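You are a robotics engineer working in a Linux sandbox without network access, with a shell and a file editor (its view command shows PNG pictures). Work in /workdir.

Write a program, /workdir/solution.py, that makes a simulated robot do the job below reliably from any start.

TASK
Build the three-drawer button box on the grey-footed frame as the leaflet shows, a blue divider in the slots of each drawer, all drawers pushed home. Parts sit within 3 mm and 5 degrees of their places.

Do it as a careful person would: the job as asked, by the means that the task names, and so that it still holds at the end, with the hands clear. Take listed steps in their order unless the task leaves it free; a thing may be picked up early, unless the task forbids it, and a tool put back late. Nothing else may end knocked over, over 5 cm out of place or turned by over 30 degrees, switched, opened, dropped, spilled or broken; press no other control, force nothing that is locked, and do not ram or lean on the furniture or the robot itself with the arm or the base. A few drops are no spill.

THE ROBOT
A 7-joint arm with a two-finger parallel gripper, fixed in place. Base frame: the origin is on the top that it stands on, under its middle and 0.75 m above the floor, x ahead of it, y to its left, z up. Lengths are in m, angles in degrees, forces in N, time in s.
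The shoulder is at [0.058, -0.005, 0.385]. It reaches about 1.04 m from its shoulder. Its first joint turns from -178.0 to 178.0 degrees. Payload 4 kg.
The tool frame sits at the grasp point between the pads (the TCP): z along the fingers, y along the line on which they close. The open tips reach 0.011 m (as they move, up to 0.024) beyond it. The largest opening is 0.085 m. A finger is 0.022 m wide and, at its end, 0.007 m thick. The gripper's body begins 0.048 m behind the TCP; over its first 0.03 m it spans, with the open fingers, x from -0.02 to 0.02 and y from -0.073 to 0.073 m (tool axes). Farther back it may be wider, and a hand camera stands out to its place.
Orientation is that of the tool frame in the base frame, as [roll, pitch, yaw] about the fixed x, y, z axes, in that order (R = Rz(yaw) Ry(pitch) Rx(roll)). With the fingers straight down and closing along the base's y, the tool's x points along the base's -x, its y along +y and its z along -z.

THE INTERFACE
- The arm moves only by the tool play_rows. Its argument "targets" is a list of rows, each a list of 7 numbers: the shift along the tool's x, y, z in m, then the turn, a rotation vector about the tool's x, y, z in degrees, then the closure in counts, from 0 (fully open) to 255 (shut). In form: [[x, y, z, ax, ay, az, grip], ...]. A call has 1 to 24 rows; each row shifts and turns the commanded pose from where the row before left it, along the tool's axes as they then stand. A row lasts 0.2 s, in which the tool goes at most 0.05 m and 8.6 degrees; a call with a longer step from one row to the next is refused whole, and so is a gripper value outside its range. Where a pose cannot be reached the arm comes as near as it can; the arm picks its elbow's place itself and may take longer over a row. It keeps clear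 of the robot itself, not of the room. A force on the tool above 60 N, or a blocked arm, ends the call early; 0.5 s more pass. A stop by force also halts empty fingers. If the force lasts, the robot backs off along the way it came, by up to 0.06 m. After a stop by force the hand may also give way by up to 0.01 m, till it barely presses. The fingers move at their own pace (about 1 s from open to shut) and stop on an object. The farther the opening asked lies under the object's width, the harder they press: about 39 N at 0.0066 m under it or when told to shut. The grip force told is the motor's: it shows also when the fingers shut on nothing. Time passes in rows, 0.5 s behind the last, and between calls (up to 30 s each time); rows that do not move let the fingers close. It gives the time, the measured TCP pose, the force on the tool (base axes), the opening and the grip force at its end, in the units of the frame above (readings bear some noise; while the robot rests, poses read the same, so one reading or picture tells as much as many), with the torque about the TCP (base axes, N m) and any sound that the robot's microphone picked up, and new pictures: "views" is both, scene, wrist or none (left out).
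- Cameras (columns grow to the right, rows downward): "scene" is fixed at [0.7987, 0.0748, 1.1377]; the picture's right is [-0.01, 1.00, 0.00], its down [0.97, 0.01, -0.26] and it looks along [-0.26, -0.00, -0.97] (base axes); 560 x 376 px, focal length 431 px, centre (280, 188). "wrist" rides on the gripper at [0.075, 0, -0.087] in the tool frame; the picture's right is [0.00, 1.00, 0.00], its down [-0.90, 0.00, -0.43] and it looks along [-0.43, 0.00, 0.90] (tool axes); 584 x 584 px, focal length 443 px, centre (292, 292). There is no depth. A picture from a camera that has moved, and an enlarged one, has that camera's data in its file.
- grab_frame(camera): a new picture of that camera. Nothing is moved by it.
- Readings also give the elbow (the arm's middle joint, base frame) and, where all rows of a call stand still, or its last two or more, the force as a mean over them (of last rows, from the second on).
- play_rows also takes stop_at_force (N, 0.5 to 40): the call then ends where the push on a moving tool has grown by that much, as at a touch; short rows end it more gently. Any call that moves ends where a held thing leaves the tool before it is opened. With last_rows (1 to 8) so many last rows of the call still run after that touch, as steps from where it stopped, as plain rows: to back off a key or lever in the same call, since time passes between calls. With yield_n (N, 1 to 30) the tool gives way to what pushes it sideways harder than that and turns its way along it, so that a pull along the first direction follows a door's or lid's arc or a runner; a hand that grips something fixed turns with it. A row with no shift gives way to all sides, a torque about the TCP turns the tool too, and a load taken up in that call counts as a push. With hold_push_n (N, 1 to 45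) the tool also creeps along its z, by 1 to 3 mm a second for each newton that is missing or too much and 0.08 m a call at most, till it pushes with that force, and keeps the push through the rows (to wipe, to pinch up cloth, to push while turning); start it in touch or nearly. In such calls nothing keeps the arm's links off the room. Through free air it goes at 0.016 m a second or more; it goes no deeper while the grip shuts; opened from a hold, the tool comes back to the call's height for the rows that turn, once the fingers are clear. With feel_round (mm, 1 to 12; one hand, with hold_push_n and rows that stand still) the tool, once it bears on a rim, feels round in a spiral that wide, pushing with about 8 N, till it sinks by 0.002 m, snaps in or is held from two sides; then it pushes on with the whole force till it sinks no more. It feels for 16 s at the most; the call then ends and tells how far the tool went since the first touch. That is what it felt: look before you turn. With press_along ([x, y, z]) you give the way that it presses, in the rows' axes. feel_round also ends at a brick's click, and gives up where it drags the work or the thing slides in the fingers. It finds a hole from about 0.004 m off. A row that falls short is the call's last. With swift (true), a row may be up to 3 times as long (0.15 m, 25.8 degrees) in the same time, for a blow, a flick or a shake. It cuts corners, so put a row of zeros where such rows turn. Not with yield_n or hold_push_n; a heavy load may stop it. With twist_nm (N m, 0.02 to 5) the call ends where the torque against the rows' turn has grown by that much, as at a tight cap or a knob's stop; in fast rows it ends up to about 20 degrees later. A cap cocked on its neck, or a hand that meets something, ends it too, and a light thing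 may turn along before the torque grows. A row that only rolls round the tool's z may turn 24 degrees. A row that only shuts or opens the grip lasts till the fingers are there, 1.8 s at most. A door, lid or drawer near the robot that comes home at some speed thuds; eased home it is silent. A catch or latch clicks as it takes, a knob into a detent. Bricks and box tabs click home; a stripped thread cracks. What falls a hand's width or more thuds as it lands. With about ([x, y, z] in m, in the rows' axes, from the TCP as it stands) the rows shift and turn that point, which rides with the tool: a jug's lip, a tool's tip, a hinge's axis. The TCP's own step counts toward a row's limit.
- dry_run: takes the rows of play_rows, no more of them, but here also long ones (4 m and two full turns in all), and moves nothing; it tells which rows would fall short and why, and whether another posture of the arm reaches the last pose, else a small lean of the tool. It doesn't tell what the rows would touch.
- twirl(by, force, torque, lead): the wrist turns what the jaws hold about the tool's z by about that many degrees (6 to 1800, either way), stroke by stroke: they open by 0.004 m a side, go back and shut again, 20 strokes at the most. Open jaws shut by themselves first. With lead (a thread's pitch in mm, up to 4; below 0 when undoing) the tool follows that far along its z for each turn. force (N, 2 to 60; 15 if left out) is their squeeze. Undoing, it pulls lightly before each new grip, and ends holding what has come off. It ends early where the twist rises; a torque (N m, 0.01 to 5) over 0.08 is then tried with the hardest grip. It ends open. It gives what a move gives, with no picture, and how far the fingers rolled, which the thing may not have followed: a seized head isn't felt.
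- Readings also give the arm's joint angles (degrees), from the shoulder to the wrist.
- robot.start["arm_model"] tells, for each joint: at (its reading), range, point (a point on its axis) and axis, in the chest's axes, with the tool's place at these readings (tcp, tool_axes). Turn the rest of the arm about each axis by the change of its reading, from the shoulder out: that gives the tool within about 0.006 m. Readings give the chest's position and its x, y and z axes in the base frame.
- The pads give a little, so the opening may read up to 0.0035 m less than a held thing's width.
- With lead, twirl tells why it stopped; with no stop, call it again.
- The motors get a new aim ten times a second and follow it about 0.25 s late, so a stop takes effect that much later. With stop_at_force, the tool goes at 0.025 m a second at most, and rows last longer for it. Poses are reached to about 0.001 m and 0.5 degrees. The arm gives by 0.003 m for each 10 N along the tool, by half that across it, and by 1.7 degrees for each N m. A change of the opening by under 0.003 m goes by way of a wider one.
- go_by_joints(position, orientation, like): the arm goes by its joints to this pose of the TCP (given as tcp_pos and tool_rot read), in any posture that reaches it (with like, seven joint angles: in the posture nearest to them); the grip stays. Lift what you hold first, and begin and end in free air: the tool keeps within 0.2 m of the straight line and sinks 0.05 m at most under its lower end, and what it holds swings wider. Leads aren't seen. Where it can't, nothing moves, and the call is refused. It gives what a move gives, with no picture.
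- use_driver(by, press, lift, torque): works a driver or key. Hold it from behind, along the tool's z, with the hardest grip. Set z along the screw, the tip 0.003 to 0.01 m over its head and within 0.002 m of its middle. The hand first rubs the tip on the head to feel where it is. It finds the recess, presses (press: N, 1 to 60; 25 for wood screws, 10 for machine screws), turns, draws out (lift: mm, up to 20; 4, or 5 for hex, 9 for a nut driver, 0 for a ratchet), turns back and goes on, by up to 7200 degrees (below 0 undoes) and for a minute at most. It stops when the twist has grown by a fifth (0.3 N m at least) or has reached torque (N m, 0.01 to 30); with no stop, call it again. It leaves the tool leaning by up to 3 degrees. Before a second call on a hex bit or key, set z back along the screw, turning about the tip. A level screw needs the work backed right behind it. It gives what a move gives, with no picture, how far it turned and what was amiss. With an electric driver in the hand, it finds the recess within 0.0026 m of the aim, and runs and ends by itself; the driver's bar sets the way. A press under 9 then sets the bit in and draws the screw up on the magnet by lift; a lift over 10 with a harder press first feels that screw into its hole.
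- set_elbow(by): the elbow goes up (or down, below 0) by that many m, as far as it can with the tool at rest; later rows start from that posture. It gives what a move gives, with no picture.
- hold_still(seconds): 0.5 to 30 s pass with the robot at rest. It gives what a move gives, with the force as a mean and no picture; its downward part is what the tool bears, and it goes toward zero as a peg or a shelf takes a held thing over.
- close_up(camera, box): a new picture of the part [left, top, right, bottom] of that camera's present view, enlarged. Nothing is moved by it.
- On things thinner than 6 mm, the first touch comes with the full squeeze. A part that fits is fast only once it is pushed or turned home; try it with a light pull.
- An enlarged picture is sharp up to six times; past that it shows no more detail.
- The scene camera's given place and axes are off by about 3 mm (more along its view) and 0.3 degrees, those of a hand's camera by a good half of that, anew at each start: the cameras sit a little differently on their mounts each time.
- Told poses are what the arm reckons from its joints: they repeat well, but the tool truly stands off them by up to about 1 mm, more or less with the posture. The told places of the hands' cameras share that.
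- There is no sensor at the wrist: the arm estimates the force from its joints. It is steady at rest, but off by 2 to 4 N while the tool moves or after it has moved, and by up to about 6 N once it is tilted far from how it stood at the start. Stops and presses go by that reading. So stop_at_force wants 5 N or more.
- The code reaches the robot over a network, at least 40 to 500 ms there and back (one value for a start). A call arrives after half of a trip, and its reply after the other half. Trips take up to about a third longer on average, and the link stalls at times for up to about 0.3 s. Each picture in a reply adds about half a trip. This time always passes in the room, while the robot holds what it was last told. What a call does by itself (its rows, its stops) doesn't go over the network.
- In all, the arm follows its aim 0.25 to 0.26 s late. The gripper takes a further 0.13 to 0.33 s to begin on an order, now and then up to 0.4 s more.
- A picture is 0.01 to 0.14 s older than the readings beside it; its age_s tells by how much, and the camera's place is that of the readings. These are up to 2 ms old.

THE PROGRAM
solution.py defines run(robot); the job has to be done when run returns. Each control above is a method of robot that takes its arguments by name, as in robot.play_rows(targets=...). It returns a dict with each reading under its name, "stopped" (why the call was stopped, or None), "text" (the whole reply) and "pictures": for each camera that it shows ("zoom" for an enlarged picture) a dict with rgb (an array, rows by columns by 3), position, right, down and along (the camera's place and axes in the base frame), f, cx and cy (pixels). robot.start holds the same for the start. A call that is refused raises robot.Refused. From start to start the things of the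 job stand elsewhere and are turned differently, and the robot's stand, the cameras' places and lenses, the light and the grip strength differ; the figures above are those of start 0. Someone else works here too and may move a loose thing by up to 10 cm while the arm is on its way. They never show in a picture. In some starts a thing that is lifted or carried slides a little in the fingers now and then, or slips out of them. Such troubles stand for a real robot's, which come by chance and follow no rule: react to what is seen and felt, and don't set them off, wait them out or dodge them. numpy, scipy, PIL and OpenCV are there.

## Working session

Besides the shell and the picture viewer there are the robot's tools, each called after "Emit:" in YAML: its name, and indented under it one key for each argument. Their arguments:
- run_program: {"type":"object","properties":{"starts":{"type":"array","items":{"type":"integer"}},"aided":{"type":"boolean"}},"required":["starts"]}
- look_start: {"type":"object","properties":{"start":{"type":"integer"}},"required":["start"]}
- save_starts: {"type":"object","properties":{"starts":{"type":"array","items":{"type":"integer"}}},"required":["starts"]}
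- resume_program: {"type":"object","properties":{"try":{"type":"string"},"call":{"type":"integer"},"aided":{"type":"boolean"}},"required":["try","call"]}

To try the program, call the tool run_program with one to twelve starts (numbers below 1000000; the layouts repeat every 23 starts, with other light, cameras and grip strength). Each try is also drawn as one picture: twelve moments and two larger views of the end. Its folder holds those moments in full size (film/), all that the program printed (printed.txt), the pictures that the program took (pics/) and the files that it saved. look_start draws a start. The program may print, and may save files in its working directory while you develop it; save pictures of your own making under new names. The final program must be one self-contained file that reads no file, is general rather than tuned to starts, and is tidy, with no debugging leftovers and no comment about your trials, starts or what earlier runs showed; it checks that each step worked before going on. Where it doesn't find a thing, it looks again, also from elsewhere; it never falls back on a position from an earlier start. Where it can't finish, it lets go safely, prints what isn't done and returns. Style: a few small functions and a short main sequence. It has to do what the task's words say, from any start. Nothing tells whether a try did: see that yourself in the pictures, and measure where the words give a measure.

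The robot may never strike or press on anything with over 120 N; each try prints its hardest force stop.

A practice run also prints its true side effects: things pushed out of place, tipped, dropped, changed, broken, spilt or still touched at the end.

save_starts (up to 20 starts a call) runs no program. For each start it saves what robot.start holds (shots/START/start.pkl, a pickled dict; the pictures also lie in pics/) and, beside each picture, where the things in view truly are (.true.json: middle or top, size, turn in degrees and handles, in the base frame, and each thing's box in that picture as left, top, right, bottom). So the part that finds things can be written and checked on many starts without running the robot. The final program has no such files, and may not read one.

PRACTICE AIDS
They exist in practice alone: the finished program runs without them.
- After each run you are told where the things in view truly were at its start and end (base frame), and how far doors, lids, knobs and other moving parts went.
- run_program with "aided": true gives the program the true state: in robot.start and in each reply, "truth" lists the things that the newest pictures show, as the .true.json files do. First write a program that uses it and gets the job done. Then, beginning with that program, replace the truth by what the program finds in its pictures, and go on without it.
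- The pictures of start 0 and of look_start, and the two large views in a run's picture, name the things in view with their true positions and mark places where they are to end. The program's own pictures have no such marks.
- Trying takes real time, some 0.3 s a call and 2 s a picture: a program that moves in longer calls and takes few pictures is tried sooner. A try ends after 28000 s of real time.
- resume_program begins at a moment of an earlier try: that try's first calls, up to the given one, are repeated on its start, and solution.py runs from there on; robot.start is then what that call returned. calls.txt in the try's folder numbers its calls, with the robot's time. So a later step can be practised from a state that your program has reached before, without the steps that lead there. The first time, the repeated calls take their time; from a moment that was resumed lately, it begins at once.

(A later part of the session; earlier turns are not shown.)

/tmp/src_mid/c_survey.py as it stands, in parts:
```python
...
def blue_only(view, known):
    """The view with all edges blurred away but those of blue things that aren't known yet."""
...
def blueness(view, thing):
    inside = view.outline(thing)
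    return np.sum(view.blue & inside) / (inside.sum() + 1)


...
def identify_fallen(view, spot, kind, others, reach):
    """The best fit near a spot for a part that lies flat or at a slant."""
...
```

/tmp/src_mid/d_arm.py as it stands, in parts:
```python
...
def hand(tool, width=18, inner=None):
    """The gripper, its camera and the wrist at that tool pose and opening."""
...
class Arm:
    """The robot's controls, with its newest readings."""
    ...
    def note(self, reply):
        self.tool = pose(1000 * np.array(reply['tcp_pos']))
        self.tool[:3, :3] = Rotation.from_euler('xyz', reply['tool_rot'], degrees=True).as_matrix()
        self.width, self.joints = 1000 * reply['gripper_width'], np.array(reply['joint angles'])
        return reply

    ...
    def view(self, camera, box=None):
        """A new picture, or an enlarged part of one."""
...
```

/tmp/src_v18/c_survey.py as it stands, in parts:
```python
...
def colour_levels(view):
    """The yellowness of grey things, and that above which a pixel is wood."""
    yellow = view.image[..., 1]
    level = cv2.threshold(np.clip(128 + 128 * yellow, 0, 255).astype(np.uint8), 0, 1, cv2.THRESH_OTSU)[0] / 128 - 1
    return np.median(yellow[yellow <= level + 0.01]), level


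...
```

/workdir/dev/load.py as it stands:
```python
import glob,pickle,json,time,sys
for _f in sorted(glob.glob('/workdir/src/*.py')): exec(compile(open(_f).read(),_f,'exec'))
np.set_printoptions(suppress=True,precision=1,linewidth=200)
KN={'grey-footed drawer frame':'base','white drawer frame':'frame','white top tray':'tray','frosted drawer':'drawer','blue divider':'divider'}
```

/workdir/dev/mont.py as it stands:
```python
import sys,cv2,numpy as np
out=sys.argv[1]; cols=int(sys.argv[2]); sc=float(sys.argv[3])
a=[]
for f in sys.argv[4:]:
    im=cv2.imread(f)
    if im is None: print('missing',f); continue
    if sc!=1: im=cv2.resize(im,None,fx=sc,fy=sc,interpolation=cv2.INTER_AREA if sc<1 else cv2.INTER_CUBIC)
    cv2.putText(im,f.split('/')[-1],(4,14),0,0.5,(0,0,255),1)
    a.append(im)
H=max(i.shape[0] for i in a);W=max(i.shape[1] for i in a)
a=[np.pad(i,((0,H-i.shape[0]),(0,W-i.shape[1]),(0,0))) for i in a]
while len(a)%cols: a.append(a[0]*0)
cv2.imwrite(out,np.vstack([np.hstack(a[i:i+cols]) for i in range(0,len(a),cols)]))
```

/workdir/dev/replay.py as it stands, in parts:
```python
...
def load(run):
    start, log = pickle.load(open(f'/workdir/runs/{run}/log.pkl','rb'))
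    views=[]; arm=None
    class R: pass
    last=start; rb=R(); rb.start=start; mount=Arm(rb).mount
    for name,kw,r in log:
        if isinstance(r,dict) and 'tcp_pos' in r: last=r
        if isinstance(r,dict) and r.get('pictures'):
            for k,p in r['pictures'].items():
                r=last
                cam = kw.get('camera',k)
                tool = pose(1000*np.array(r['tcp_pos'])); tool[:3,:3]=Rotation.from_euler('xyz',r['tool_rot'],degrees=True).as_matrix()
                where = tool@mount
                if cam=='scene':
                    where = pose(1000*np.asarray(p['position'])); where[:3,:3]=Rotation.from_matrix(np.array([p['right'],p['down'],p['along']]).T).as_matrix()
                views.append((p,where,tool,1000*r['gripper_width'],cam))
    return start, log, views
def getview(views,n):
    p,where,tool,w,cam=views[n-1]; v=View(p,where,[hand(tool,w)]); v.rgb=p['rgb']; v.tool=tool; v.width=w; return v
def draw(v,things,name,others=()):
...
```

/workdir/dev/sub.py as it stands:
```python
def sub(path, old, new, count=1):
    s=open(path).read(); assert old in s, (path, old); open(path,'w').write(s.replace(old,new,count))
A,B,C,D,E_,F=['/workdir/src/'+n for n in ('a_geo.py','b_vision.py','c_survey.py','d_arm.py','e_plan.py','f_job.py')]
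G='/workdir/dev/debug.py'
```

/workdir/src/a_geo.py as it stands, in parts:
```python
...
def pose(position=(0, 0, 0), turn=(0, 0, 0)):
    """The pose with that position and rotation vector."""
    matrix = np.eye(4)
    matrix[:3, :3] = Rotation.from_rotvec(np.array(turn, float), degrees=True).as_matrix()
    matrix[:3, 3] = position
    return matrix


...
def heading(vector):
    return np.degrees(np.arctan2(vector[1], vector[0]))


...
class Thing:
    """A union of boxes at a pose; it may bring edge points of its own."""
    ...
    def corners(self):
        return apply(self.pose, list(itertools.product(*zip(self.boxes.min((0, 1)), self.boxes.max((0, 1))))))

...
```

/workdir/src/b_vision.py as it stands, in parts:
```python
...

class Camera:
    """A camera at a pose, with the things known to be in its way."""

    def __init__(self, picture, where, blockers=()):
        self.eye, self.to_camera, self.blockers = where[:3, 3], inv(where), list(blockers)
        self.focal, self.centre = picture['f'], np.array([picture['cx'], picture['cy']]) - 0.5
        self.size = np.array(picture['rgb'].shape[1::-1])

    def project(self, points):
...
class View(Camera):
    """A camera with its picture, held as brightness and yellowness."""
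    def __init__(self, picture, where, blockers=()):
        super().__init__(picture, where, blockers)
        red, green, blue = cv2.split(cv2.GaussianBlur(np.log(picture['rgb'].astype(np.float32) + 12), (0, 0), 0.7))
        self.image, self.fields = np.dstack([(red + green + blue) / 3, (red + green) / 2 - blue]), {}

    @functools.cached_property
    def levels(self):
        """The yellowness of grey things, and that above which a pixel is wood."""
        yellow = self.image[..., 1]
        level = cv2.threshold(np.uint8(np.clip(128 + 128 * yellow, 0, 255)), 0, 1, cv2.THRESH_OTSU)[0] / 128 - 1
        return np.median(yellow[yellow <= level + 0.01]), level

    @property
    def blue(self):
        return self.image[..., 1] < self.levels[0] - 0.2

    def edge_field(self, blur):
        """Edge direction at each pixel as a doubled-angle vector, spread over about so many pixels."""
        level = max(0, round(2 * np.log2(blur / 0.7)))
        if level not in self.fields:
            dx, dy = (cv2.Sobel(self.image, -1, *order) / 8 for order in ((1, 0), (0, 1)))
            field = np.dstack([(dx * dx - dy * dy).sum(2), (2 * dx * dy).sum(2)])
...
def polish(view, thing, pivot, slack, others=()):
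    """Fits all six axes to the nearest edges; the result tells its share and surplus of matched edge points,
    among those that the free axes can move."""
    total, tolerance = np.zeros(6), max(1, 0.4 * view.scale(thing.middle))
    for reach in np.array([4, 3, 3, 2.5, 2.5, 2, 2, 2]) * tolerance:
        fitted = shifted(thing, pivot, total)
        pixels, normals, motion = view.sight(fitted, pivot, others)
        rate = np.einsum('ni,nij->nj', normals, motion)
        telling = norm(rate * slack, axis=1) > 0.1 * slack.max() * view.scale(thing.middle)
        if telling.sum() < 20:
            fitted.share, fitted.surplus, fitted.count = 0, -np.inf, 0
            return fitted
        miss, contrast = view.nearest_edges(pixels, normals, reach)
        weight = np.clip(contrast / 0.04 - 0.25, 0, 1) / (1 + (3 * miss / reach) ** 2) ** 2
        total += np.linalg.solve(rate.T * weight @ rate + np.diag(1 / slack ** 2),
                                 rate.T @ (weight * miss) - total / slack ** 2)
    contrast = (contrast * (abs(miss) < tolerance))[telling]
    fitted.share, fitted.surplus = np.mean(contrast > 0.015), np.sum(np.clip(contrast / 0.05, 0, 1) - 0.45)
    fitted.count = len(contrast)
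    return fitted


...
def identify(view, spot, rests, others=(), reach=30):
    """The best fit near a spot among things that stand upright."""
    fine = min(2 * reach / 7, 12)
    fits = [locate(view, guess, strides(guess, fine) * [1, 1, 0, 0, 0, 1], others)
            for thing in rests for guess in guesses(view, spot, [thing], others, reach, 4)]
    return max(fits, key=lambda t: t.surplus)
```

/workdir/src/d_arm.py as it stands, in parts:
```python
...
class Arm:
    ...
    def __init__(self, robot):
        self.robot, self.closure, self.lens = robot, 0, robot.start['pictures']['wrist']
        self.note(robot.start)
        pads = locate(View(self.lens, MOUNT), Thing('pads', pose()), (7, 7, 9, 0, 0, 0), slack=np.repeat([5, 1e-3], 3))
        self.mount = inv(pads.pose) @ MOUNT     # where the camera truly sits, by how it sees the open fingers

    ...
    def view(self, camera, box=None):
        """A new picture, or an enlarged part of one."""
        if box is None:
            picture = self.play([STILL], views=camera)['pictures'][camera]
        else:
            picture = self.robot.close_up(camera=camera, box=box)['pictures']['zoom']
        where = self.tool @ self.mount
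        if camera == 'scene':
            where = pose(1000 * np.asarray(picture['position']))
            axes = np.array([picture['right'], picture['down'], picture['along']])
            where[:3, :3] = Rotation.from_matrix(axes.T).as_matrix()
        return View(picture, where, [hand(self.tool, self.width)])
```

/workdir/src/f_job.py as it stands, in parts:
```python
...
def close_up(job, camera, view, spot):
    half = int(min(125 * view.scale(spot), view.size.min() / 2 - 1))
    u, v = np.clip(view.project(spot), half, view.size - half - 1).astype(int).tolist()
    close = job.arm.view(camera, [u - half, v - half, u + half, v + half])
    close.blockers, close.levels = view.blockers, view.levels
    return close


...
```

Emit:
run_program:
  starts: [3,5,13]

```text
start 3: the program crashed; ended at 39 s after 13 calls; force stops 0; side effects: none; picture: runs/019_start3/film.png
truly, at the start (base frame, m): grey-footed drawer frame middle [0.428, 0.248, 0.033], turned 158.0 degrees; white drawer frame middle [0.298, 0.115, 0.029], turned 35.0 degrees; white drawer frame middle [0.484, 0.016, 0.029], turned 16.0 degrees; white top tray middle [0.29, -0.166, 0.013], turned 97.0 degrees; frosted drawer middle [0.565, 0.429, 0.022], turned 55.0 degrees; blue divider middle [0.677, 0.462, 0.025], turned 45.0 degrees; frosted drawer middle [0.702, 0.293, 0.022], turned -145.0 degrees; blue divider middle [0.705, 0.49, 0.025], turned 45.0 degrees; frosted drawer middle [0.629, 0.143, 0.022], turned 58.0 degrees; blue divider middle [0.733, 0.518, 0.025], turned 45.0 degrees; leaflet middle [0.404, 0.594, 0.133], turned 39.0 degrees
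truly, at the end (base frame, m): grey-footed drawer frame middle [0.428, 0.248, 0.033], turned 158.0 degrees; white drawer frame middle [0.298, 0.115, 0.029], turned 35.0 degrees; white drawer frame middle [0.484, 0.016, 0.029], turned 16.0 degrees; white top tray middle [0.29, -0.166, 0.013], turned 97.0 degrees; frosted drawer middle [0.565, 0.429, 0.022], turned 55.0 degrees; blue divider middle [0.677, 0.462, 0.025], turned 45.0 degrees; frosted drawer middle [0.702, 0.293, 0.022], turned -145.0 degrees; blue divider middle [0.705, 0.49, 0.025], turned 45.0 degrees; frosted drawer middle [0.629, 0.143, 0.022], turned 58.0 degrees; blue divider middle [0.733, 0.518, 0.025], turned 45.0 degrees; leaflet middle [0.404, 0.594, 0.133], turned 39.0 degrees
ilt 0.05,0.17
[   9.0 c11]    v9 identify divider share 0.77 surplus 69 blue 0.36 n 217 [677.8 461.5   5.3] yaw -135.38 tilt -0.12,0.08
[   9.0 c11]    v9 identify divider share 0.88 surplus 82 blue 0.34 n 217 [734.4 517.7   5. ] yaw -135.38 tilt -0.09,0.11
[   9.0 c11]    v9 identify divider share 0.76 surplus 70 blue 0.30 n 217 [706.1 489.5   5.3] yaw -135.37 tilt -0.05,0.07
[   9.0 c11] fetch drawer [706.7 286.2   0. ] yaw -145.69 tilt -0.00,0.00 at [ 37.  -56.5  44. ] down [ 0. -0. -1.] roll 0 w 3 cost 2.1 joints [  3.4 -11.    2.3 113.3  -0.1  52.8   1.1]
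[  38.9 c13]    v10 sight drawer share 0.78 n 464 d [ 0.8 -0.2 -1. ] [-0.12, -0.07, 0.52] [705.9 285.9  -1. ] yaw -145.18 tilt 0.07,-0.12
[  38.9 c13] END real 53 done 0
Traceback (most recent call last):
  File "solution.py", line 1370, in run
    try: _run0(_Proxy(robot))
         ~~~~~^^^^^^^^^^^^^^^
  File "solution.py", line 1266, in run
    if not all(do_step(job, kind) for kind in STEPS):
           ~~~^^^^^^^^^^^^^^^^^^^^^^^^^^^^^^^^^^^^^^
  File "solution.py", line 1266, in <genexpr>
    if not all(do_step(job, kind) for kind in STEPS):
               ~~~~~~~^^^^^^^^^^^
  File "solution.py", line 1255, in do_step
    trouble = attempt(job, kind)
  File "solution.py", line 1367, in attempt
    return _attempt0(job, kind)
  File "solution.py", line 1229, in attempt
    fetch(job, plan)
    ~~~~~^^^^^^^^^^^
  File "solution.py", line 1339, in g
    _S['job'] = job; _p(name, show(job, *a, **k)); return f(job, *a, **k)
                                                          ~^^^^^^^^^^^^^^
  File "solution.py", line 1116, in fetch
    sight(job, part, raised(part.pose @ grasp.opened, 20))
    ~~~~~^^^^^^^^^^^^^^^^^^^^^^^^^^^^^^^^^^^^^^^^^^^^^^^^^
  File "solution.py", line 1067, in sight
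    fallen = settled(view, locate_fallen(view, fit, job.things(thing)))
                           ~~~~~~~~~~~~~^^^^^^^^^^^^^^^^^^^^^^^^^^^^^^
  File "solution.py", line 351, in locate_fallen
    return polish(view, thing, pivot, FALLEN, others)
  File "solution.py", line 324, in polish
    total += np.linalg.solve(rate.T * weight @ rate + np.diag(slack ** -2),
                                                              ~~~~~~^^~~~
ValueError: Integers to negative integer powers are not allowed.

start 5: the program crashed; ended at 166 s after 77 calls; force stops 0; side effects: none; picture: runs/019_start5/film.png
truly, at the start (base frame, m): grey-footed drawer frame middle [0.36, 0.121, 0.033], turned 37.0 degrees; white drawer frame middle [0.221, -0.052, 0.029], turned 43.0 degrees; white drawer frame middle [0.373, -0.113, 0.029], turned 137.0 degrees; white top tray middle [0.266, -0.25, 0.013], turned 126.0 degrees; frosted drawer middle [0.512, 0.248, 0.022], turned -98.0 degrees; blue divider middle [0.606, 0.32, 0.025], turned 45.0 degrees; frosted drawer middle [0.548, -0.028, 0.022], turned -33.0 degrees; blue divider middle [0.634, 0.349, 0.025], turned 45.0 degrees; frosted drawer middle [0.814, 0.335, 0.022], turned 135.0 degrees; blue divider middle [0.662, 0.377, 0.025], turned 45.0 degrees
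truly, at the end (base frame, m): grey-footed drawer frame middle [0.359, 0.122, 0.033], turned 37.0 degrees; white drawer frame middle [0.221, -0.052, 0.029], turned 43.0 degrees; white drawer frame middle [0.361, 0.12, 0.087], turned 37.0 degrees; white top tray middle [0.266, -0.25, 0.013], turned 126.0 degrees; frosted drawer middle [0.512, 0.248, 0.022], turned -98.0 degrees; blue divider middle [0.361, 0.12, 0.034], turned 37.0 degrees; frosted drawer middle [0.366, 0.112, 0.034], turned 37.0 degrees; blue divider middle [0.634, 0.349, 0.025], turned 45.0 degrees; frosted drawer middle [0.814, 0.335, 0.022], turned 135.0 degrees; blue divider middle [0.662, 0.377, 0.025], turned 45.0 degrees; leaflet middle [0.311, 0.396, 0.133], turned 36.0 degrees
-0.24, -0.0, 0.04]  
[ 153.7 c69]    v31 refresh base share 0.89 n 64 d [-0.  -0.1  0. ] [-0.01, -0.01, -0.04] [360.3 121.8   7.6] yaw 36.67 tilt 0.11,0.32
[ 159.8 c73]    STOP stopped in row 7: the force on the tool changed by as much a [-0.6, -3.1, -0.1] [0.3171, 0.0831, 0.1038] [-10.5, 40.7, -17.4, 132.6, -7.5, 17.0, -49.6]
[ 159.8 c73]    ease 14 left [-0.4 -0.2 -2.9] [ 0.2  0.8 -0. ] F [-0.6, -3.1, -0.1]
[ 160.6 c74]    v32 in_hand frame share 0.86 n 127 d [-0.  0.  0.] [0.1, -0.0, -0.04]  
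[ 160.6 c74]    insert error frame 3.0 [0.3 0.6 1.9] [0.8 0.1 0. ]
[ 160.6 c74] let_go [360.3 122.2  59.5] yaw 36.71 tilt -0.00,1.17 joints [-10.5  40.7 -17.4 132.6  -7.5  17.  -49.6] ideal [  3.5  39.    0.  132.6   0.   17.3 -56.8]
[ 165.9 c77]    v33 sight frame share 0.82 n 286 d [ 0.2 -0.9 -1.6] [-0.19, 0.02, 0.05] [360.9 121.7  57.8] yaw 36.76 tilt -0.02,0.98
[ 165.9 c77] END real 215 done 2
Traceback (most recent call last):
  File "solution.py", line 1370, in run
    try: _run0(_Proxy(robot))
         ~~~~~^^^^^^^^^^^^^^^
  File "solution.py", line 1266, in run
    if not all(do_step(job, kind) for kind in STEPS):
           ~~~^^^^^^^^^^^^^^^^^^^^^^^^^^^^^^^^^^^^^^
  File "solution.py", line 1266, in <genexpr>
    if not all(do_step(job, kind) for kind in STEPS):
               ~~~~~~~^^^^^^^^^^^
  File "solution.py", line 1255, in do_step
    trouble = attempt(job, kind)
  File "solution.py", line 1367, in attempt
    return _attempt0(job, kind)
  File "solution.py", line 1233, in attempt
    install(job)
    ~~~~~~~^^^^^
  File "solution.py", line 1215, in install
    check(job, part, target)
    ~~~~~^^^^^^^^^^^^^^^^^^^
  File "solution.py", line 1196, in check
    view = sight(job, part, job.arm.tool, 0)
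  File "solution.py", line 1067, in sight
    fallen = settled(view, locate_fallen(view, fit, job.things(thing)))
                           ~~~~~~~~~~~~~^^^^^^^^^^^^^^^^^^^^^^^^^^^^^^
  File "solution.py", line 351, in locate_fallen
    return polish(view, thing, pivot, FALLEN, others)
  File "solution.py", line 324, in polish
    total += np.linalg.solve(rate.T * weight @ rate + np.diag(slack ** -2),
                                                              ~~~~~~^^~~~
ValueError: Integers to negative integer powers are not allowed.

start 13: the program crashed; ended at 204 s after 82 calls; force stops 0; side effects: none; picture: runs/019_start13/film.png
truly, at the start (base frame, m): grey-footed drawer frame middle [0.383, 0.143, 0.033], turned -51.0 degrees; white drawer frame middle [0.297, 0.001, 0.029], turned 38.0 degrees; white drawer frame middle [0.448, -0.086, 0.029], turned -148.0 degrees; white top tray middle [0.155, -0.174, 0.013], turned -146.0 degrees; frosted drawer middle [0.49, 0.309, 0.022], turned 145.0 degrees; blue divider middle [0.606, 0.32, 0.025], turned 45.0 degrees; frosted drawer middle [0.594, 0.098, 0.022], turned -163.0 degrees; blue divider middle [0.634, 0.349, 0.025], turned 45.0 degrees; frosted drawer middle [0.768, 0.216, 0.022], turned 59.0 degrees; blue divider middle [0.662, 0.377, 0.025], turned 45.0 degrees; leaflet middle [0.282, 0.361, 0.133], turned 43.0 degrees
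truly, at the end (base frame, m): grey-footed drawer frame middle [0.385, 0.144, 0.033], turned -50.0 degrees; white drawer frame middle [0.384, 0.142, 0.087], turned -50.0 degrees; white drawer frame middle [0.448, -0.086, 0.029], turned -148.0 degrees; white top tray middle [0.155, -0.174, 0.013], turned -146.0 degrees; frosted drawer middle [0.49, 0.309, 0.022], turned 145.0 degrees; blue divider middle [0.383, 0.142, 0.034], turned -50.0 degrees; frosted drawer middle [0.376, 0.136, 0.034], turned -50.0 degrees; blue divider middle [0.634, 0.349, 0.025], turned 45.0 degrees; frosted drawer middle [0.768, 0.216, 0.022], turned 59.0 degrees; blue divider middle [0.662, 0.377, 0.025], turned 45.0 degrees; leaflet middle [0.282, 0.361, 0.133], turned 43.0 degrees
hare 0.93 n 261 d [-0.5  1.  -0.1] [0.08, 0.14, 0.05] [383.7 143.2   7.9] yaw -50.32 tilt -0.17,-0.16
[ 192.6 c74]    v26 in_hand frame share 0.99 n 161 d [ 0. -0.  0.] [-0.03, -0.0, 0.02]  
[ 192.6 c74]    v26 refresh base share 0.88 n 137 d [-0.2 -0.  -0. ] [0.01, -0.02, 0.02] [383.5 143.3   7.9] yaw -50.30 tilt -0.15,-0.16
[ 198.3 c78]    ease 14 left [-0.   0.8 -0.9] [0.2 0.  0.1] F [-0.7, 1.2, 0.0]
[ 199.1 c79]    v27 in_hand frame share 0.89 n 161 d [0. 0. 0.] [-0.03, 0.0, -0.03]  
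[ 199.1 c79]    insert error frame 0.9 [ 0.6 -0.6 -0. ] [-0.2  0.   0. ]
[ 199.1 c79] let_go [383.6 142.5  57.8] yaw -50.29 tilt -0.20,-0.35 joints [ 32.6  42.7   9.9 113.8 -16.1  25.2 -60.9] ideal [ 26.3  42.8   0.  112.7   0.   24.9 -76.7]
[ 204.0 c82]    v28 sight frame share 0.84 n 251 d [-0.2  0.6 -0.1] [0.44, 0.08, 0.01] [383.9 143.   57.7] yaw -50.28 tilt -0.28,0.09
[ 204.0 c82] END real 297 done 2
Traceback (most recent call last):
  File "solution.py", line 1370, in run
    try: _run0(_Proxy(robot))
         ~~~~~^^^^^^^^^^^^^^^
  File "solution.py", line 1266, in run
    if not all(do_step(job, kind) for kind in STEPS):
           ~~~^^^^^^^^^^^^^^^^^^^^^^^^^^^^^^^^^^^^^^
  File "solution.py", line 1266, in <genexpr>
    if not all(do_step(job, kind) for kind in STEPS):
               ~~~~~~~^^^^^^^^^^^
  File "solution.py", line 1255, in do_step
    trouble = attempt(job, kind)
  File "solution.py", line 1367, in attempt
    return _attempt0(job, kind)
  File "solution.py", line 1233, in attempt
    install(job)
    ~~~~~~~^^^^^
  File "solution.py", line 1215, in install
    check(job, part, target)
    ~~~~~^^^^^^^^^^^^^^^^^^^
  File "solution.py", line 1196, in check
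    view = sight(job, part, job.arm.tool, 0)
  File "solution.py", line 1067, in sight
    fallen = settled(view, locate_fallen(view, fit, job.things(thing)))
                           ~~~~~~~~~~~~~^^^^^^^^^^^^^^^^^^^^^^^^^^^^^^
  File "solution.py", line 351, in locate_fallen
    return polish(view, thing, pivot, FALLEN, others)
  File "solution.py", line 324, in polish
    total += np.linalg.solve(rate.T * weight @ rate + np.diag(slack ** -2),
                                                              ~~~~~~^^~~~
ValueError: Integers to negative integer powers are not allowed.
```

```bash
cd /workdir && python3 - <<'EOF'
exec(open('dev/sub.py').read())
sub(B,"np.diag(slack ** -2)","np.diag(1 / slack ** 2)")
EOF
cat > dev/tf1.py <<'EOF'
exec(open('/workdir/dev/replay.py').read())
def show(t,v): return f'{t.kind} share {t.share:.2f} surplus {t.surplus:.0f} blue {blueness(v,t):.2f} mid {t.middle} low {t.corners[:,2].min():.1f} up {np.round(t.pose[2,:3],2).tolist()} yaw {heading(t.pose[:3,1]):.1f}'
for run,ns,known in (('018_start5',(48,50),[(605.6,320.5),(662,377)]),('018_start13',(50,51),[(605.6,320.5),(662,377)])):
    start,log,views=load(run)
    print(run,[ (i+1,v[4]) for i,v in enumerate(views)][44:54])
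    for n in ns:
        v=getview(views,n); 
        kn=[Thing('divider',pose((*k,6),(0,0,45))) for k in known]
        for use in ([],kn[:1],kn[1:]):
            blue=blue_only(v,use); spot=np.array([634,349,0.])
            t0=time.time(); a=identify(blue,spot,[Thing('divider',pose((0,0,6)))],use,reach=66); t1=time.time()
            b=identify_fallen(blue,spot,'divider',use,66); t2=time.time()
            print(n,len(use),'stand',show(a,v),f'{t1-t0:.1f}s'); print('      fallen',show(b,v),f'{t2-t1:.1f}s')
        draw(v,[b],f'/tmp/f_{run}_{n}.png')
EOF
python3 dev/tf1.py; grep -n "truly" runs/018_start5/printed.txt | head -3; python3 dev/mont.py /tmp/m113.png 2 0.6 /tmp/f_018_start5_48.png /tmp/f_018_start5_50.png /tmp/f_018_start13_50.png /tmp/f_018_start13_51.png
```

```text
018_start5 [(45, 'wrist'), (46, 'wrist'), (47, 'wrist'), (48, 'wrist'), (49, 'scene'), (50, 'scene'), (51, 'scene'), (52, 'scene'), (53, 'scene'), (54, 'scene')]
48 0 stand divider share 0.26 surplus -70 blue 0.00 mid [659.  376.9  25.2] low 6.1 up [0.0, 0.0, 1.0] yaw -42.1 0.2s
      fallen divider share 0.84 surplus -1 blue 0.00 mid [645.6 360.4  -1.2] low -10.8 up [-0.96, 0.06, 0.28] yaw 137.7 0.7s
48 1 stand divider share 0.26 surplus -70 blue 0.00 mid [659.  376.9  25.2] low 6.1 up [0.0, 0.0, 1.0] yaw -42.1 0.2s
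      fallen divider share 0.84 surplus -1 blue 0.00 mid [645.6 360.4  -1.2] low -10.8 up [-0.96, 0.06, 0.28] yaw 137.7 0.7s
48 1 stand divider share 0.38 surplus -47 blue 0.00 mid [659.7 377.7  25.1] low 6.0 up [0.0, 0.0, 1.0] yaw -39.2 0.2s
      fallen divider share 0.84 surplus -1 blue 0.00 mid [645.6 360.4  -1.2] low -10.8 up [-0.96, 0.06, 0.28] yaw 137.7 0.8s
50 0 stand divider share 0.33 surplus -61 blue 0.00 mid [660.5 387.5  25. ] low 6.0 up [-0.0, 0.0, 1.0] yaw 133.4 0.2s
      fallen divider share 0.88 surplus 9 blue 0.00 mid [636.4 378.2 -20.8] low -37.4 up [-0.96, -0.21, 0.19] yaw -39.2 0.6s
50 1 stand divider share 0.33 surplus -61 blue 0.00 mid [660.5 387.5  25. ] low 6.0 up [-0.0, 0.0, 1.0] yaw 133.4 0.2s
      fallen divider share 0.88 surplus 9 blue 0.00 mid [636.4 378.2 -20.8] low -37.4 up [-0.96, -0.21, 0.19] yaw -39.2 0.6s
50 1 stand divider share 0.42 surplus -31 blue 0.00 mid [662.2 385.7  25. ] low 6.0 up [0.0, 0.0, 1.0] yaw -46.6 0.2s
      fallen divider share 0.88 surplus 9 blue 0.00 mid [636.4 378.2 -20.8] low -37.4 up [-0.96, -0.21, 0.19] yaw -39.2 0.6s
018_start13 [(45, 'wrist'), (46, 'wrist'), (47, 'wrist'), (48, 'wrist'), (49, 'wrist'), (50, 'wrist'), (51, 'wrist'), (52, 'wrist'), (53, 'wrist'), (54, 'scene')]
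50 0 stand divider share 0.66 surplus -13 blue 0.00 mid [613.2 316.9  24.9] low 5.9 up [0.0, -0.0, 1.0] yaw -43.8 0.2s
      fallen divider share 0.98 surplus 31 blue 0.00 mid [627.7 330.5  22.3] low 13.4 up [-0.99, -0.12, 0.06] yaw 133.9 0.6s
50 1 stand divider share 0.67 surplus -9 blue 0.00 mid [613.3 316.8  24.9] low 5.9 up [-0.0, -0.0, 1.0] yaw 136.2 0.2s
      fallen divider share 0.98 surplus 31 blue 0.00 mid [627.7 330.5  22.3] low 13.4 up [-0.99, -0.12, 0.06] yaw 133.9 0.7s
50 1 stand divider share 0.66 surplus -13 blue 0.00 mid [613.2 316.9  24.9] low 5.9 up [0.0, -0.0, 1.0] yaw -43.8 0.2s
      fallen divider share 0.98 surplus 31 blue 0.00 mid [627.7 330.5  22.3] low 13.4 up [-0.99, -0.12, 0.06] yaw 133.9 0.7s
51 0 stand divider share 0.36 surplus -36 blue 0.00 mid [678.8 313.8  24.9] low 5.9 up [0.0, 0.0, 1.0] yaw -40.9 0.2s
      fallen divider share 0.96 surplus 34 blue 0.00 mid [583.9 277.7 -85.5] low -130.7 up [-0.41, 0.57, 0.71] yaw 115.7 0.7s
51 1 stand divider share 0.36 surplus -36 blue 0.00 mid [678.8 313.8  24.9] low 5.9 up [0.0, 0.0, 1.0] yaw -40.9 0.2s
      fallen divider share 0.86 surplus 6 blue 0.00 mid [627.1 329.2  17.4] low 15.9 up [-1.0, -0.0, 0.0] yaw -46.2 0.7s
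51 1 stand divider share 0.36 surplus -36 blue 0.00 mid [678.8 313.8  24.9] low 5.9 up [0.0, 0.0, 1.0] yaw -40.9 0.2s
      fallen divider share 0.96 surplus 34 blue 0.00 mid [583.9 277.7 -85.5] low -130.7 up [-0.41, 0.57, 0.71] yaw 115.7 0.7s
```

View /tmp/m113.png

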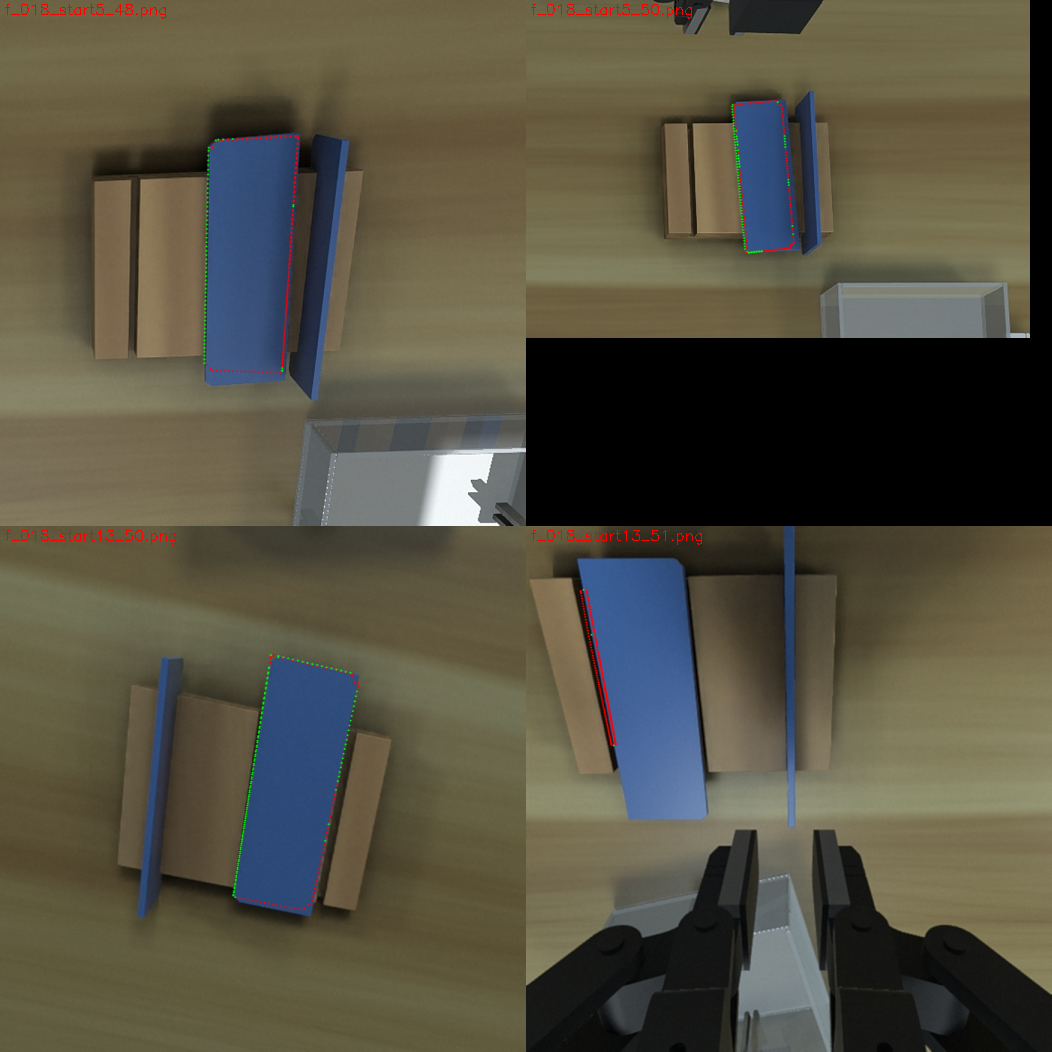

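```bash
cd /workdir && cat > /tmp/t1.py <<'EOF'
exec(open('/workdir/dev/replay.py').read())
np.set_printoptions(precision=2)
for s in range(0,40):
    d=pickle.load(open(f'shots/{s}/start.pkl','rb')); o=[]
    for cam in ('scene','wrist'):
        v=View(d['pictures'][cam],pose()); y=v.image[...,1]
        o.append(f'{cam} levels {np.array(v.levels)} p0.1 {np.percentile(y,0.1):.2f} wood {np.median(y[y>v.levels[1]]):.2f}')
    print(s,*o)
for run in ('018_start5','018_start13','018_start0','018_start1','018_start3','018_start11','017_start2','017_start4'):
    start,log,views=load(run); L=[]
    for n in range(1,min(len(views),100)):
        if views[n-1][4]=='wrist':
            v=getview(views,n); L.append((*v.levels,np.percentile(v.image[...,1],0.3)))
    L=np.array(L); print(run,'grey',np.percentile(L[:,0],[0,10,50,90,100]),'level',np.percentile(L[:,1],[0,10,50,90,100]),'min',np.percentile(L[:,2],[0,10,50]))
EOF
python3 /tmp/t1.py
```

```text
0 scene levels [-0.04  0.16] p0.1 -0.15 wood 0.37 wrist levels [-0.04  0.14] p0.1 -0.09 wood 0.33
1 scene levels [-0.02  0.17] p0.1 -0.21 wood 0.38 wrist levels [-0.08  0.1 ] p0.1 -0.51 wood 0.30
2 scene levels [-0.04  0.15] p0.1 -0.19 wood 0.36 wrist levels [-0.1   0.07] p0.1 -0.58 wood 0.25
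3 scene levels [-0.05  0.15] p0.1 -0.26 wood 0.36 wrist levels [0.04 0.19] p0.1 -0.42 wood 0.36
4 scene levels [-0.09  0.1 ] p0.1 -0.37 wood 0.31 wrist levels [-0.05  0.11] p0.1 -0.11 wood 0.30
5 scene levels [-0.06  0.12] p0.1 -0.34 wood 0.33 wrist levels [-0.03  0.15] p0.1 -0.08 wood 0.32
6 scene levels [-0.06  0.13] p0.1 -0.30 wood 0.35 wrist levels [-0.    0.14] p0.1 -0.47 wood 0.30
7 scene levels [0.05 0.24] p0.1 -0.13 wood 0.45 wrist levels [0.06 0.23] p0.1 -0.42 wood 0.42
8 scene levels [-0.09  0.1 ] p0.1 -0.47 wood 0.31 wrist levels [-0.11  0.08] p0.1 -0.17 wood 0.27
9 scene levels [-0.06  0.14] p0.1 -0.24 wood 0.35 wrist levels [-0.01  0.13] p0.1 -0.48 wood 0.32
10 scene levels [-0.07  0.12] p0.1 -0.32 wood 0.33 wrist levels [-0.08  0.09] p0.1 -0.15 wood 0.27
11 scene levels [0.05 0.23] p0.1 -0.18 wood 0.44 wrist levels [0.05 0.2 ] p0.1 -0.38 wood 0.39
12 scene levels [0.02 0.21] p0.1 -0.21 wood 0.41 wrist levels [-0.02  0.15] p0.1 -0.10 wood 0.32
13 scene levels [-0.11  0.09] p0.1 -0.29 wood 0.29 wrist levels [-0.06  0.09] p0.1 -0.57 wood 0.27
14 scene levels [-0.07  0.13] p0.1 -0.23 wood 0.34 wrist levels [-0.04  0.1 ] p0.1 -0.34 wood 0.26
15 scene levels [-0.03  0.16] p0.1 -0.24 wood 0.37 wrist levels [0.   0.18] p0.1 -0.05 wood 0.35
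16 scene levels [-0.05  0.14] p0.1 -0.39 wood 0.35 wrist levels [-0.02  0.14] p0.1 -0.19 wood 0.33
17 scene levels [-0.05  0.14] p0.1 -0.34 wood 0.35 wrist levels [-0.05  0.12] p0.1 -0.14 wood 0.31
18 scene levels [-0.08  0.12] p0.1 -0.34 wood 0.33 wrist levels [-0.06  0.12] p0.1 -0.12 wood 0.30
19 scene levels [-0.07  0.12] p0.1 -0.29 wood 0.34 wrist levels [-0.05  0.1 ] p0.1 -0.54 wood 0.28
20 scene levels [-0.01  0.18] p0.1 -0.22 wood 0.40 wrist levels [0.14 0.31] p0.1 0.08 wood 0.50
21 scene levels [0.01 0.2 ] p0.1 -0.25 wood 0.41 wrist levels [-0.01  0.15] p0.1 -0.14 wood 0.35
22 scene levels [-0.04  0.14] p0.1 -0.37 wood 0.35 wrist levels [-0.01  0.16] p0.1 -0.06 wood 0.32
23 scene levels [-0.03  0.17] p0.1 -0.15 wood 0.38 wrist levels [-0.01  0.12] p0.1 -0.51 wood 0.29
24 scene levels [0.07 0.26] p0.1 -0.08 wood 0.46 wrist levels [-0.01  0.17] p0.1 -0.40 wood 0.37
25 scene levels [-0.07  0.12] p0.1 -0.24 wood 0.34 wrist levels [-0.    0.17] p0.1 -0.08 wood 0.36
26 scene levels [-0.04  0.15] p0.1 -0.36 wood 0.36 wrist levels [-0.04  0.11] p0.1 -0.51 wood 0.28
27 scene levels [0.03 0.23] p0.1 -0.22 wood 0.44 wrist levels [0.03 0.15] p0.1 -0.47 wood 0.30
28 scene levels [-0.   0.2] p0.1 -0.23 wood 0.40 wrist levels [0.02 0.18] p0.1 -0.45 wood 0.36
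29 scene levels [0.02 0.21] p0.1 -0.18 wood 0.43 wrist levels [0.01 0.19] p0.1 -0.05 wood 0.36
30 scene levels [0.02 0.21] p0.1 -0.25 wood 0.42 wrist levels [-0.03  0.15] p0.1 -0.10 wood 0.34
31 scene levels [0.01 0.2 ] p0.1 -0.26 wood 0.40 wrist levels [0.02 0.2 ] p0.1 -0.45 wood 0.39
32 scene levels [-0.08  0.11] p0.1 -0.29 wood 0.32 wrist levels [-0.13  0.04] p0.1 -0.19 wood 0.23
33 scene levels [-0.11  0.08] p0.1 -0.47 wood 0.29 wrist levels [-0.07  0.08] p0.1 -0.59 wood 0.24
34 scene levels [-0.06  0.13] p0.1 -0.34 wood 0.34 wrist levels [-0.    0.18] p0.1 -0.49 wood 0.38
35 scene levels [-0.06  0.13] p0.1 -0.41 wood 0.34 wrist levels [-0.02  0.14] p0.1 -0.48 wood 0.32
36 scene levels [-0.07  0.12] p0.1 -0.35 wood 0.34 wrist levels [-0.03  0.14] p0.1 -0.09 wood 0.31
37 scene levels [-0.02  0.17] p0.1 -0.20 wood 0.39 wrist levels [0.05 0.18] p0.1 -0.30 wood 0.34
38 scene levels [-0.05  0.14] p0.1 -0.20 wood 0.36 wrist levels [-0.07  0.08] p0.1 -0.58 wood 0.25
39 scene levels [-0.03  0.16] p0.1 -0.41 wood 0.36 wrist levels [-0.06  0.12] p0.1 -0.13 wood 0.31
018_start5 grey [-0.52 -0.06 -0.03  0.01  0.07] level [-0.12  0.12  0.15  0.17  0.18] min [-0.63 -0.61 -0.1 ]
018_start13 grey [-0.64 -0.08 -0.07 -0.02  0.02] level [-0.17  0.08  0.12  0.13  0.16] min [-0.67 -0.65 -0.13]
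018_start0 grey [-0.07 -0.06 -0.04 -0.01  0.06] level [0.11 0.12 0.15 0.17 0.19] min [-0.64 -0.6  -0.11]
018_start1 grey [-0.1  -0.09 -0.07 -0.02  0.04] level [0.08 0.09 0.11 0.12 0.14] min [-0.67 -0.67 -0.14]
018_start3 grey [-0.01  0.    0.02  0.06  0.13] level [0.16 0.19 0.2  0.22 0.24] min [-0.58 -0.55 -0.45]
018_start11 grey [-0.07 -0.01  0.01  0.04  0.18] level [0.1  0.16 0.18 0.2  0.26] min [-0.59 -0.58 -0.36]
017_start2 grey [-0.12 -0.12 -0.11 -0.06  0.03] level [0.04 0.06 0.09 0.09 0.12] min [-0.7  -0.7  -0.17]
017_start4 grey [-0.08 -0.07 -0.04 -0.01  0.13] level [0.09 0.11 0.13 0.15 0.17] min [-0.65 -0.65 -0.12]
```

```bash
cd /workdir && python3 - <<'EOF'
exec(open('dev/sub.py').read())
s=open(B).read()
a=s.index("    def __init__(self, picture, where, blockers=()):\n        super()"); b=s.index("    @property\n    def blue")
s=s[:a]+'''    def __init__(self, picture, where, blockers=(), levels=None):
        super().__init__(picture, where, blockers)
        red, green, blue = cv2.split(cv2.GaussianBlur(np.log(picture['rgb'].astype(np.float32) + 12), (0, 0), 0.7))
        self.image, self.fields = np.dstack([(red + green + blue) / 3, (red + green) / 2 - blue]), {}
        self.levels = levels or colour_levels(self.image[..., 1])

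'''+s[b:]
s=s.replace('''class Camera:''','''def colour_levels(yellow):
    """The yellowness of grey things, and that above which a pixel is wood."""
    level = cv2.threshold(np.uint8(np.clip(128 + 128 * yellow, 0, 255)), 0, 1, cv2.THRESH_OTSU)[0] / 128 - 1
    return np.median(yellow[yellow <= level + 0.01]), level


class Camera:''')
open(B,'w').write(s)
sub(D,"""        self.note(robot.start)
""","""        self.note(robot.start)
        self.levels = {camera: View(picture, pose()).levels for camera, picture in robot.start['pictures'].items()}
""")
sub(D,"return View(picture, where, [hand(self.tool, self.width)])","return View(picture, where, [hand(self.tool, self.width)], self.levels[camera])")
sub(F,"    close.blockers, close.levels = view.blockers, view.levels\n","    close.blockers = view.blockers\n")
R='/workdir/dev/replay.py'
sub(R,"mount=Arm(rb).mount","arm=Arm(rb); mount=arm.mount")
sub(R,"1000*r['gripper_width'],cam))","1000*r['gripper_width'],cam,arm.levels[cam]))")
sub(R,"p,where,tool,w,cam=views[n-1]; v=View(p,where,[hand(tool,w)])","p,where,tool,w,cam,lv=views[n-1]; v=View(p,where,[hand(tool,w)],lv)")
EOF
python3 dev/tf1.py; python3 dev/mont.py /tmp/m114.png 2 0.6 /tmp/f_018_start5_48.png /tmp/f_018_start5_50.png /tmp/f_018_start13_50.png /tmp/f_018_start13_51.png
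```

```text
018_start5 [(45, 'wrist'), (46, 'wrist'), (47, 'wrist'), (48, 'wrist'), (49, 'scene'), (50, 'scene'), (51, 'scene'), (52, 'scene'), (53, 'scene'), (54, 'scene')]
48 0 stand divider share 0.77 surplus 65 blue 0.73 mid [661.9 378.2  24.5] low 5.4 up [-0.0, 0.0, 1.0] yaw -45.1 0.2s
      fallen divider share 0.93 surplus 105 blue 0.98 mid [641.2 358.9  19.5] low 18.0 up [-1.0, -0.0, -0.0] yaw 137.1 0.7s
48 1 stand divider share 0.77 surplus 65 blue 0.73 mid [661.9 378.2  24.5] low 5.4 up [-0.0, 0.0, 1.0] yaw -45.1 0.2s
      fallen divider share 0.93 surplus 105 blue 0.98 mid [641.2 358.9  19.5] low 18.0 up [-1.0, -0.0, -0.0] yaw 137.1 0.8s
48 1 stand divider share 0.65 surplus -16 blue 0.72 mid [661.9 378.3  25. ] low 5.9 up [-0.0, -0.0, 1.0] yaw 134.6 0.2s
      fallen divider share 0.91 surplus 99 blue 0.98 mid [641.2 358.9  19.5] low 18.0 up [-1.0, -0.0, -0.0] yaw 137.1 0.7s
50 0 stand divider share 0.82 surplus 81 blue 0.70 mid [658.3 382.9  26.6] low 7.4 up [-0.0, 0.0, 1.0] yaw 135.0 0.2s
      fallen divider share 0.86 surplus 113 blue 0.96 mid [637.2 367.9  10.6] low -3.0 up [-0.95, -0.13, -0.27] yaw -40.6 0.6s
50 1 stand divider share 0.82 surplus 81 blue 0.70 mid [658.3 382.9  26.6] low 7.4 up [-0.0, 0.0, 1.0] yaw 135.0 0.2s
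      fallen divider share 0.86 surplus 113 blue 0.96 mid [637.2 367.9  10.6] low -3.0 up [-0.95, -0.13, -0.27] yaw -40.6 0.6s
50 1 stand divider share 0.48 surplus -13 blue 0.70 mid [658.2 384.3  24.9] low 5.9 up [-0.0, 0.0, 1.0] yaw 135.3 0.2s
      fallen divider share 0.90 surplus 99 blue 0.96 mid [637.6 362.9  21.6] low 16.4 up [-1.0, 0.06, 0.02] yaw 138.0 0.6s
018_start13 [(45, 'wrist'), (46, 'wrist'), (47, 'wrist'), (48, 'wrist'), (49, 'wrist'), (50, 'wrist'), (51, 'wrist'), (52, 'wrist'), (53, 'wrist'), (54, 'scene')]
50 0 stand divider share 0.86 surplus 69 blue 0.42 mid [662.3 378.2  25.8] low 6.7 up [0.0, -0.0, 1.0] yaw 134.9 0.2s
      fallen divider share 0.97 surplus 113 blue 0.98 mid [627.3 330.4  23.9] low 22.4 up [-1.0, 0.0, 0.0] yaw -45.6 0.7s
50 1 stand divider share 0.86 surplus 69 blue 0.42 mid [662.3 378.2  25.8] low 6.7 up [0.0, -0.0, 1.0] yaw 134.9 0.2s
      fallen divider share 0.97 surplus 114 blue 0.98 mid [627.3 330.5  23.5] low 22.0 up [-1.0, 0.0, 0.0] yaw -45.6 0.7s
50 1 stand divider share 0.60 surplus 38 blue 0.03 mid [613.7 314.8  25.1] low 6.1 up [0.01, -0.0, 1.0] yaw -45.5 0.2s
      fallen divider share 0.97 surplus 113 blue 0.98 mid [627.3 330.4  23.9] low 22.4 up [-1.0, 0.0, 0.0] yaw -45.6 0.7s
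51 0 stand divider share 1.00 surplus 67 blue 0.92 mid [662.6 377.8  27.2] low 8.2 up [0.0, -0.0, 1.0] yaw -45.1 0.2s
      fallen divider share 0.80 surplus 70 blue 0.98 mid [627.5 330.   18.6] low 14.0 up [-1.0, 0.02, 0.09] yaw -45.2 0.7s
51 1 stand divider share 1.00 surplus 67 blue 0.92 mid [662.6 377.8  27.2] low 8.2 up [0.0, -0.0, 1.0] yaw -45.1 0.2s
      fallen divider share 0.78 surplus 67 blue 0.01 mid [653.5 357.6  16.4] low 9.0 up [-0.99, 0.11, 0.01] yaw -44.9 0.7s
51 1 stand divider share 0.22 surplus -27 blue 0.07 mid [680.5 313.1  24.9] low 5.9 up [-0.0, 0.0, 1.0] yaw 136.2 0.2s
      fallen divider share 0.98 surplus 116 blue 0.17 mid [591.8 294.4 -43.4] low -79.8 up [-0.42, 0.37, 0.83] yaw 123.8 0.7s
```

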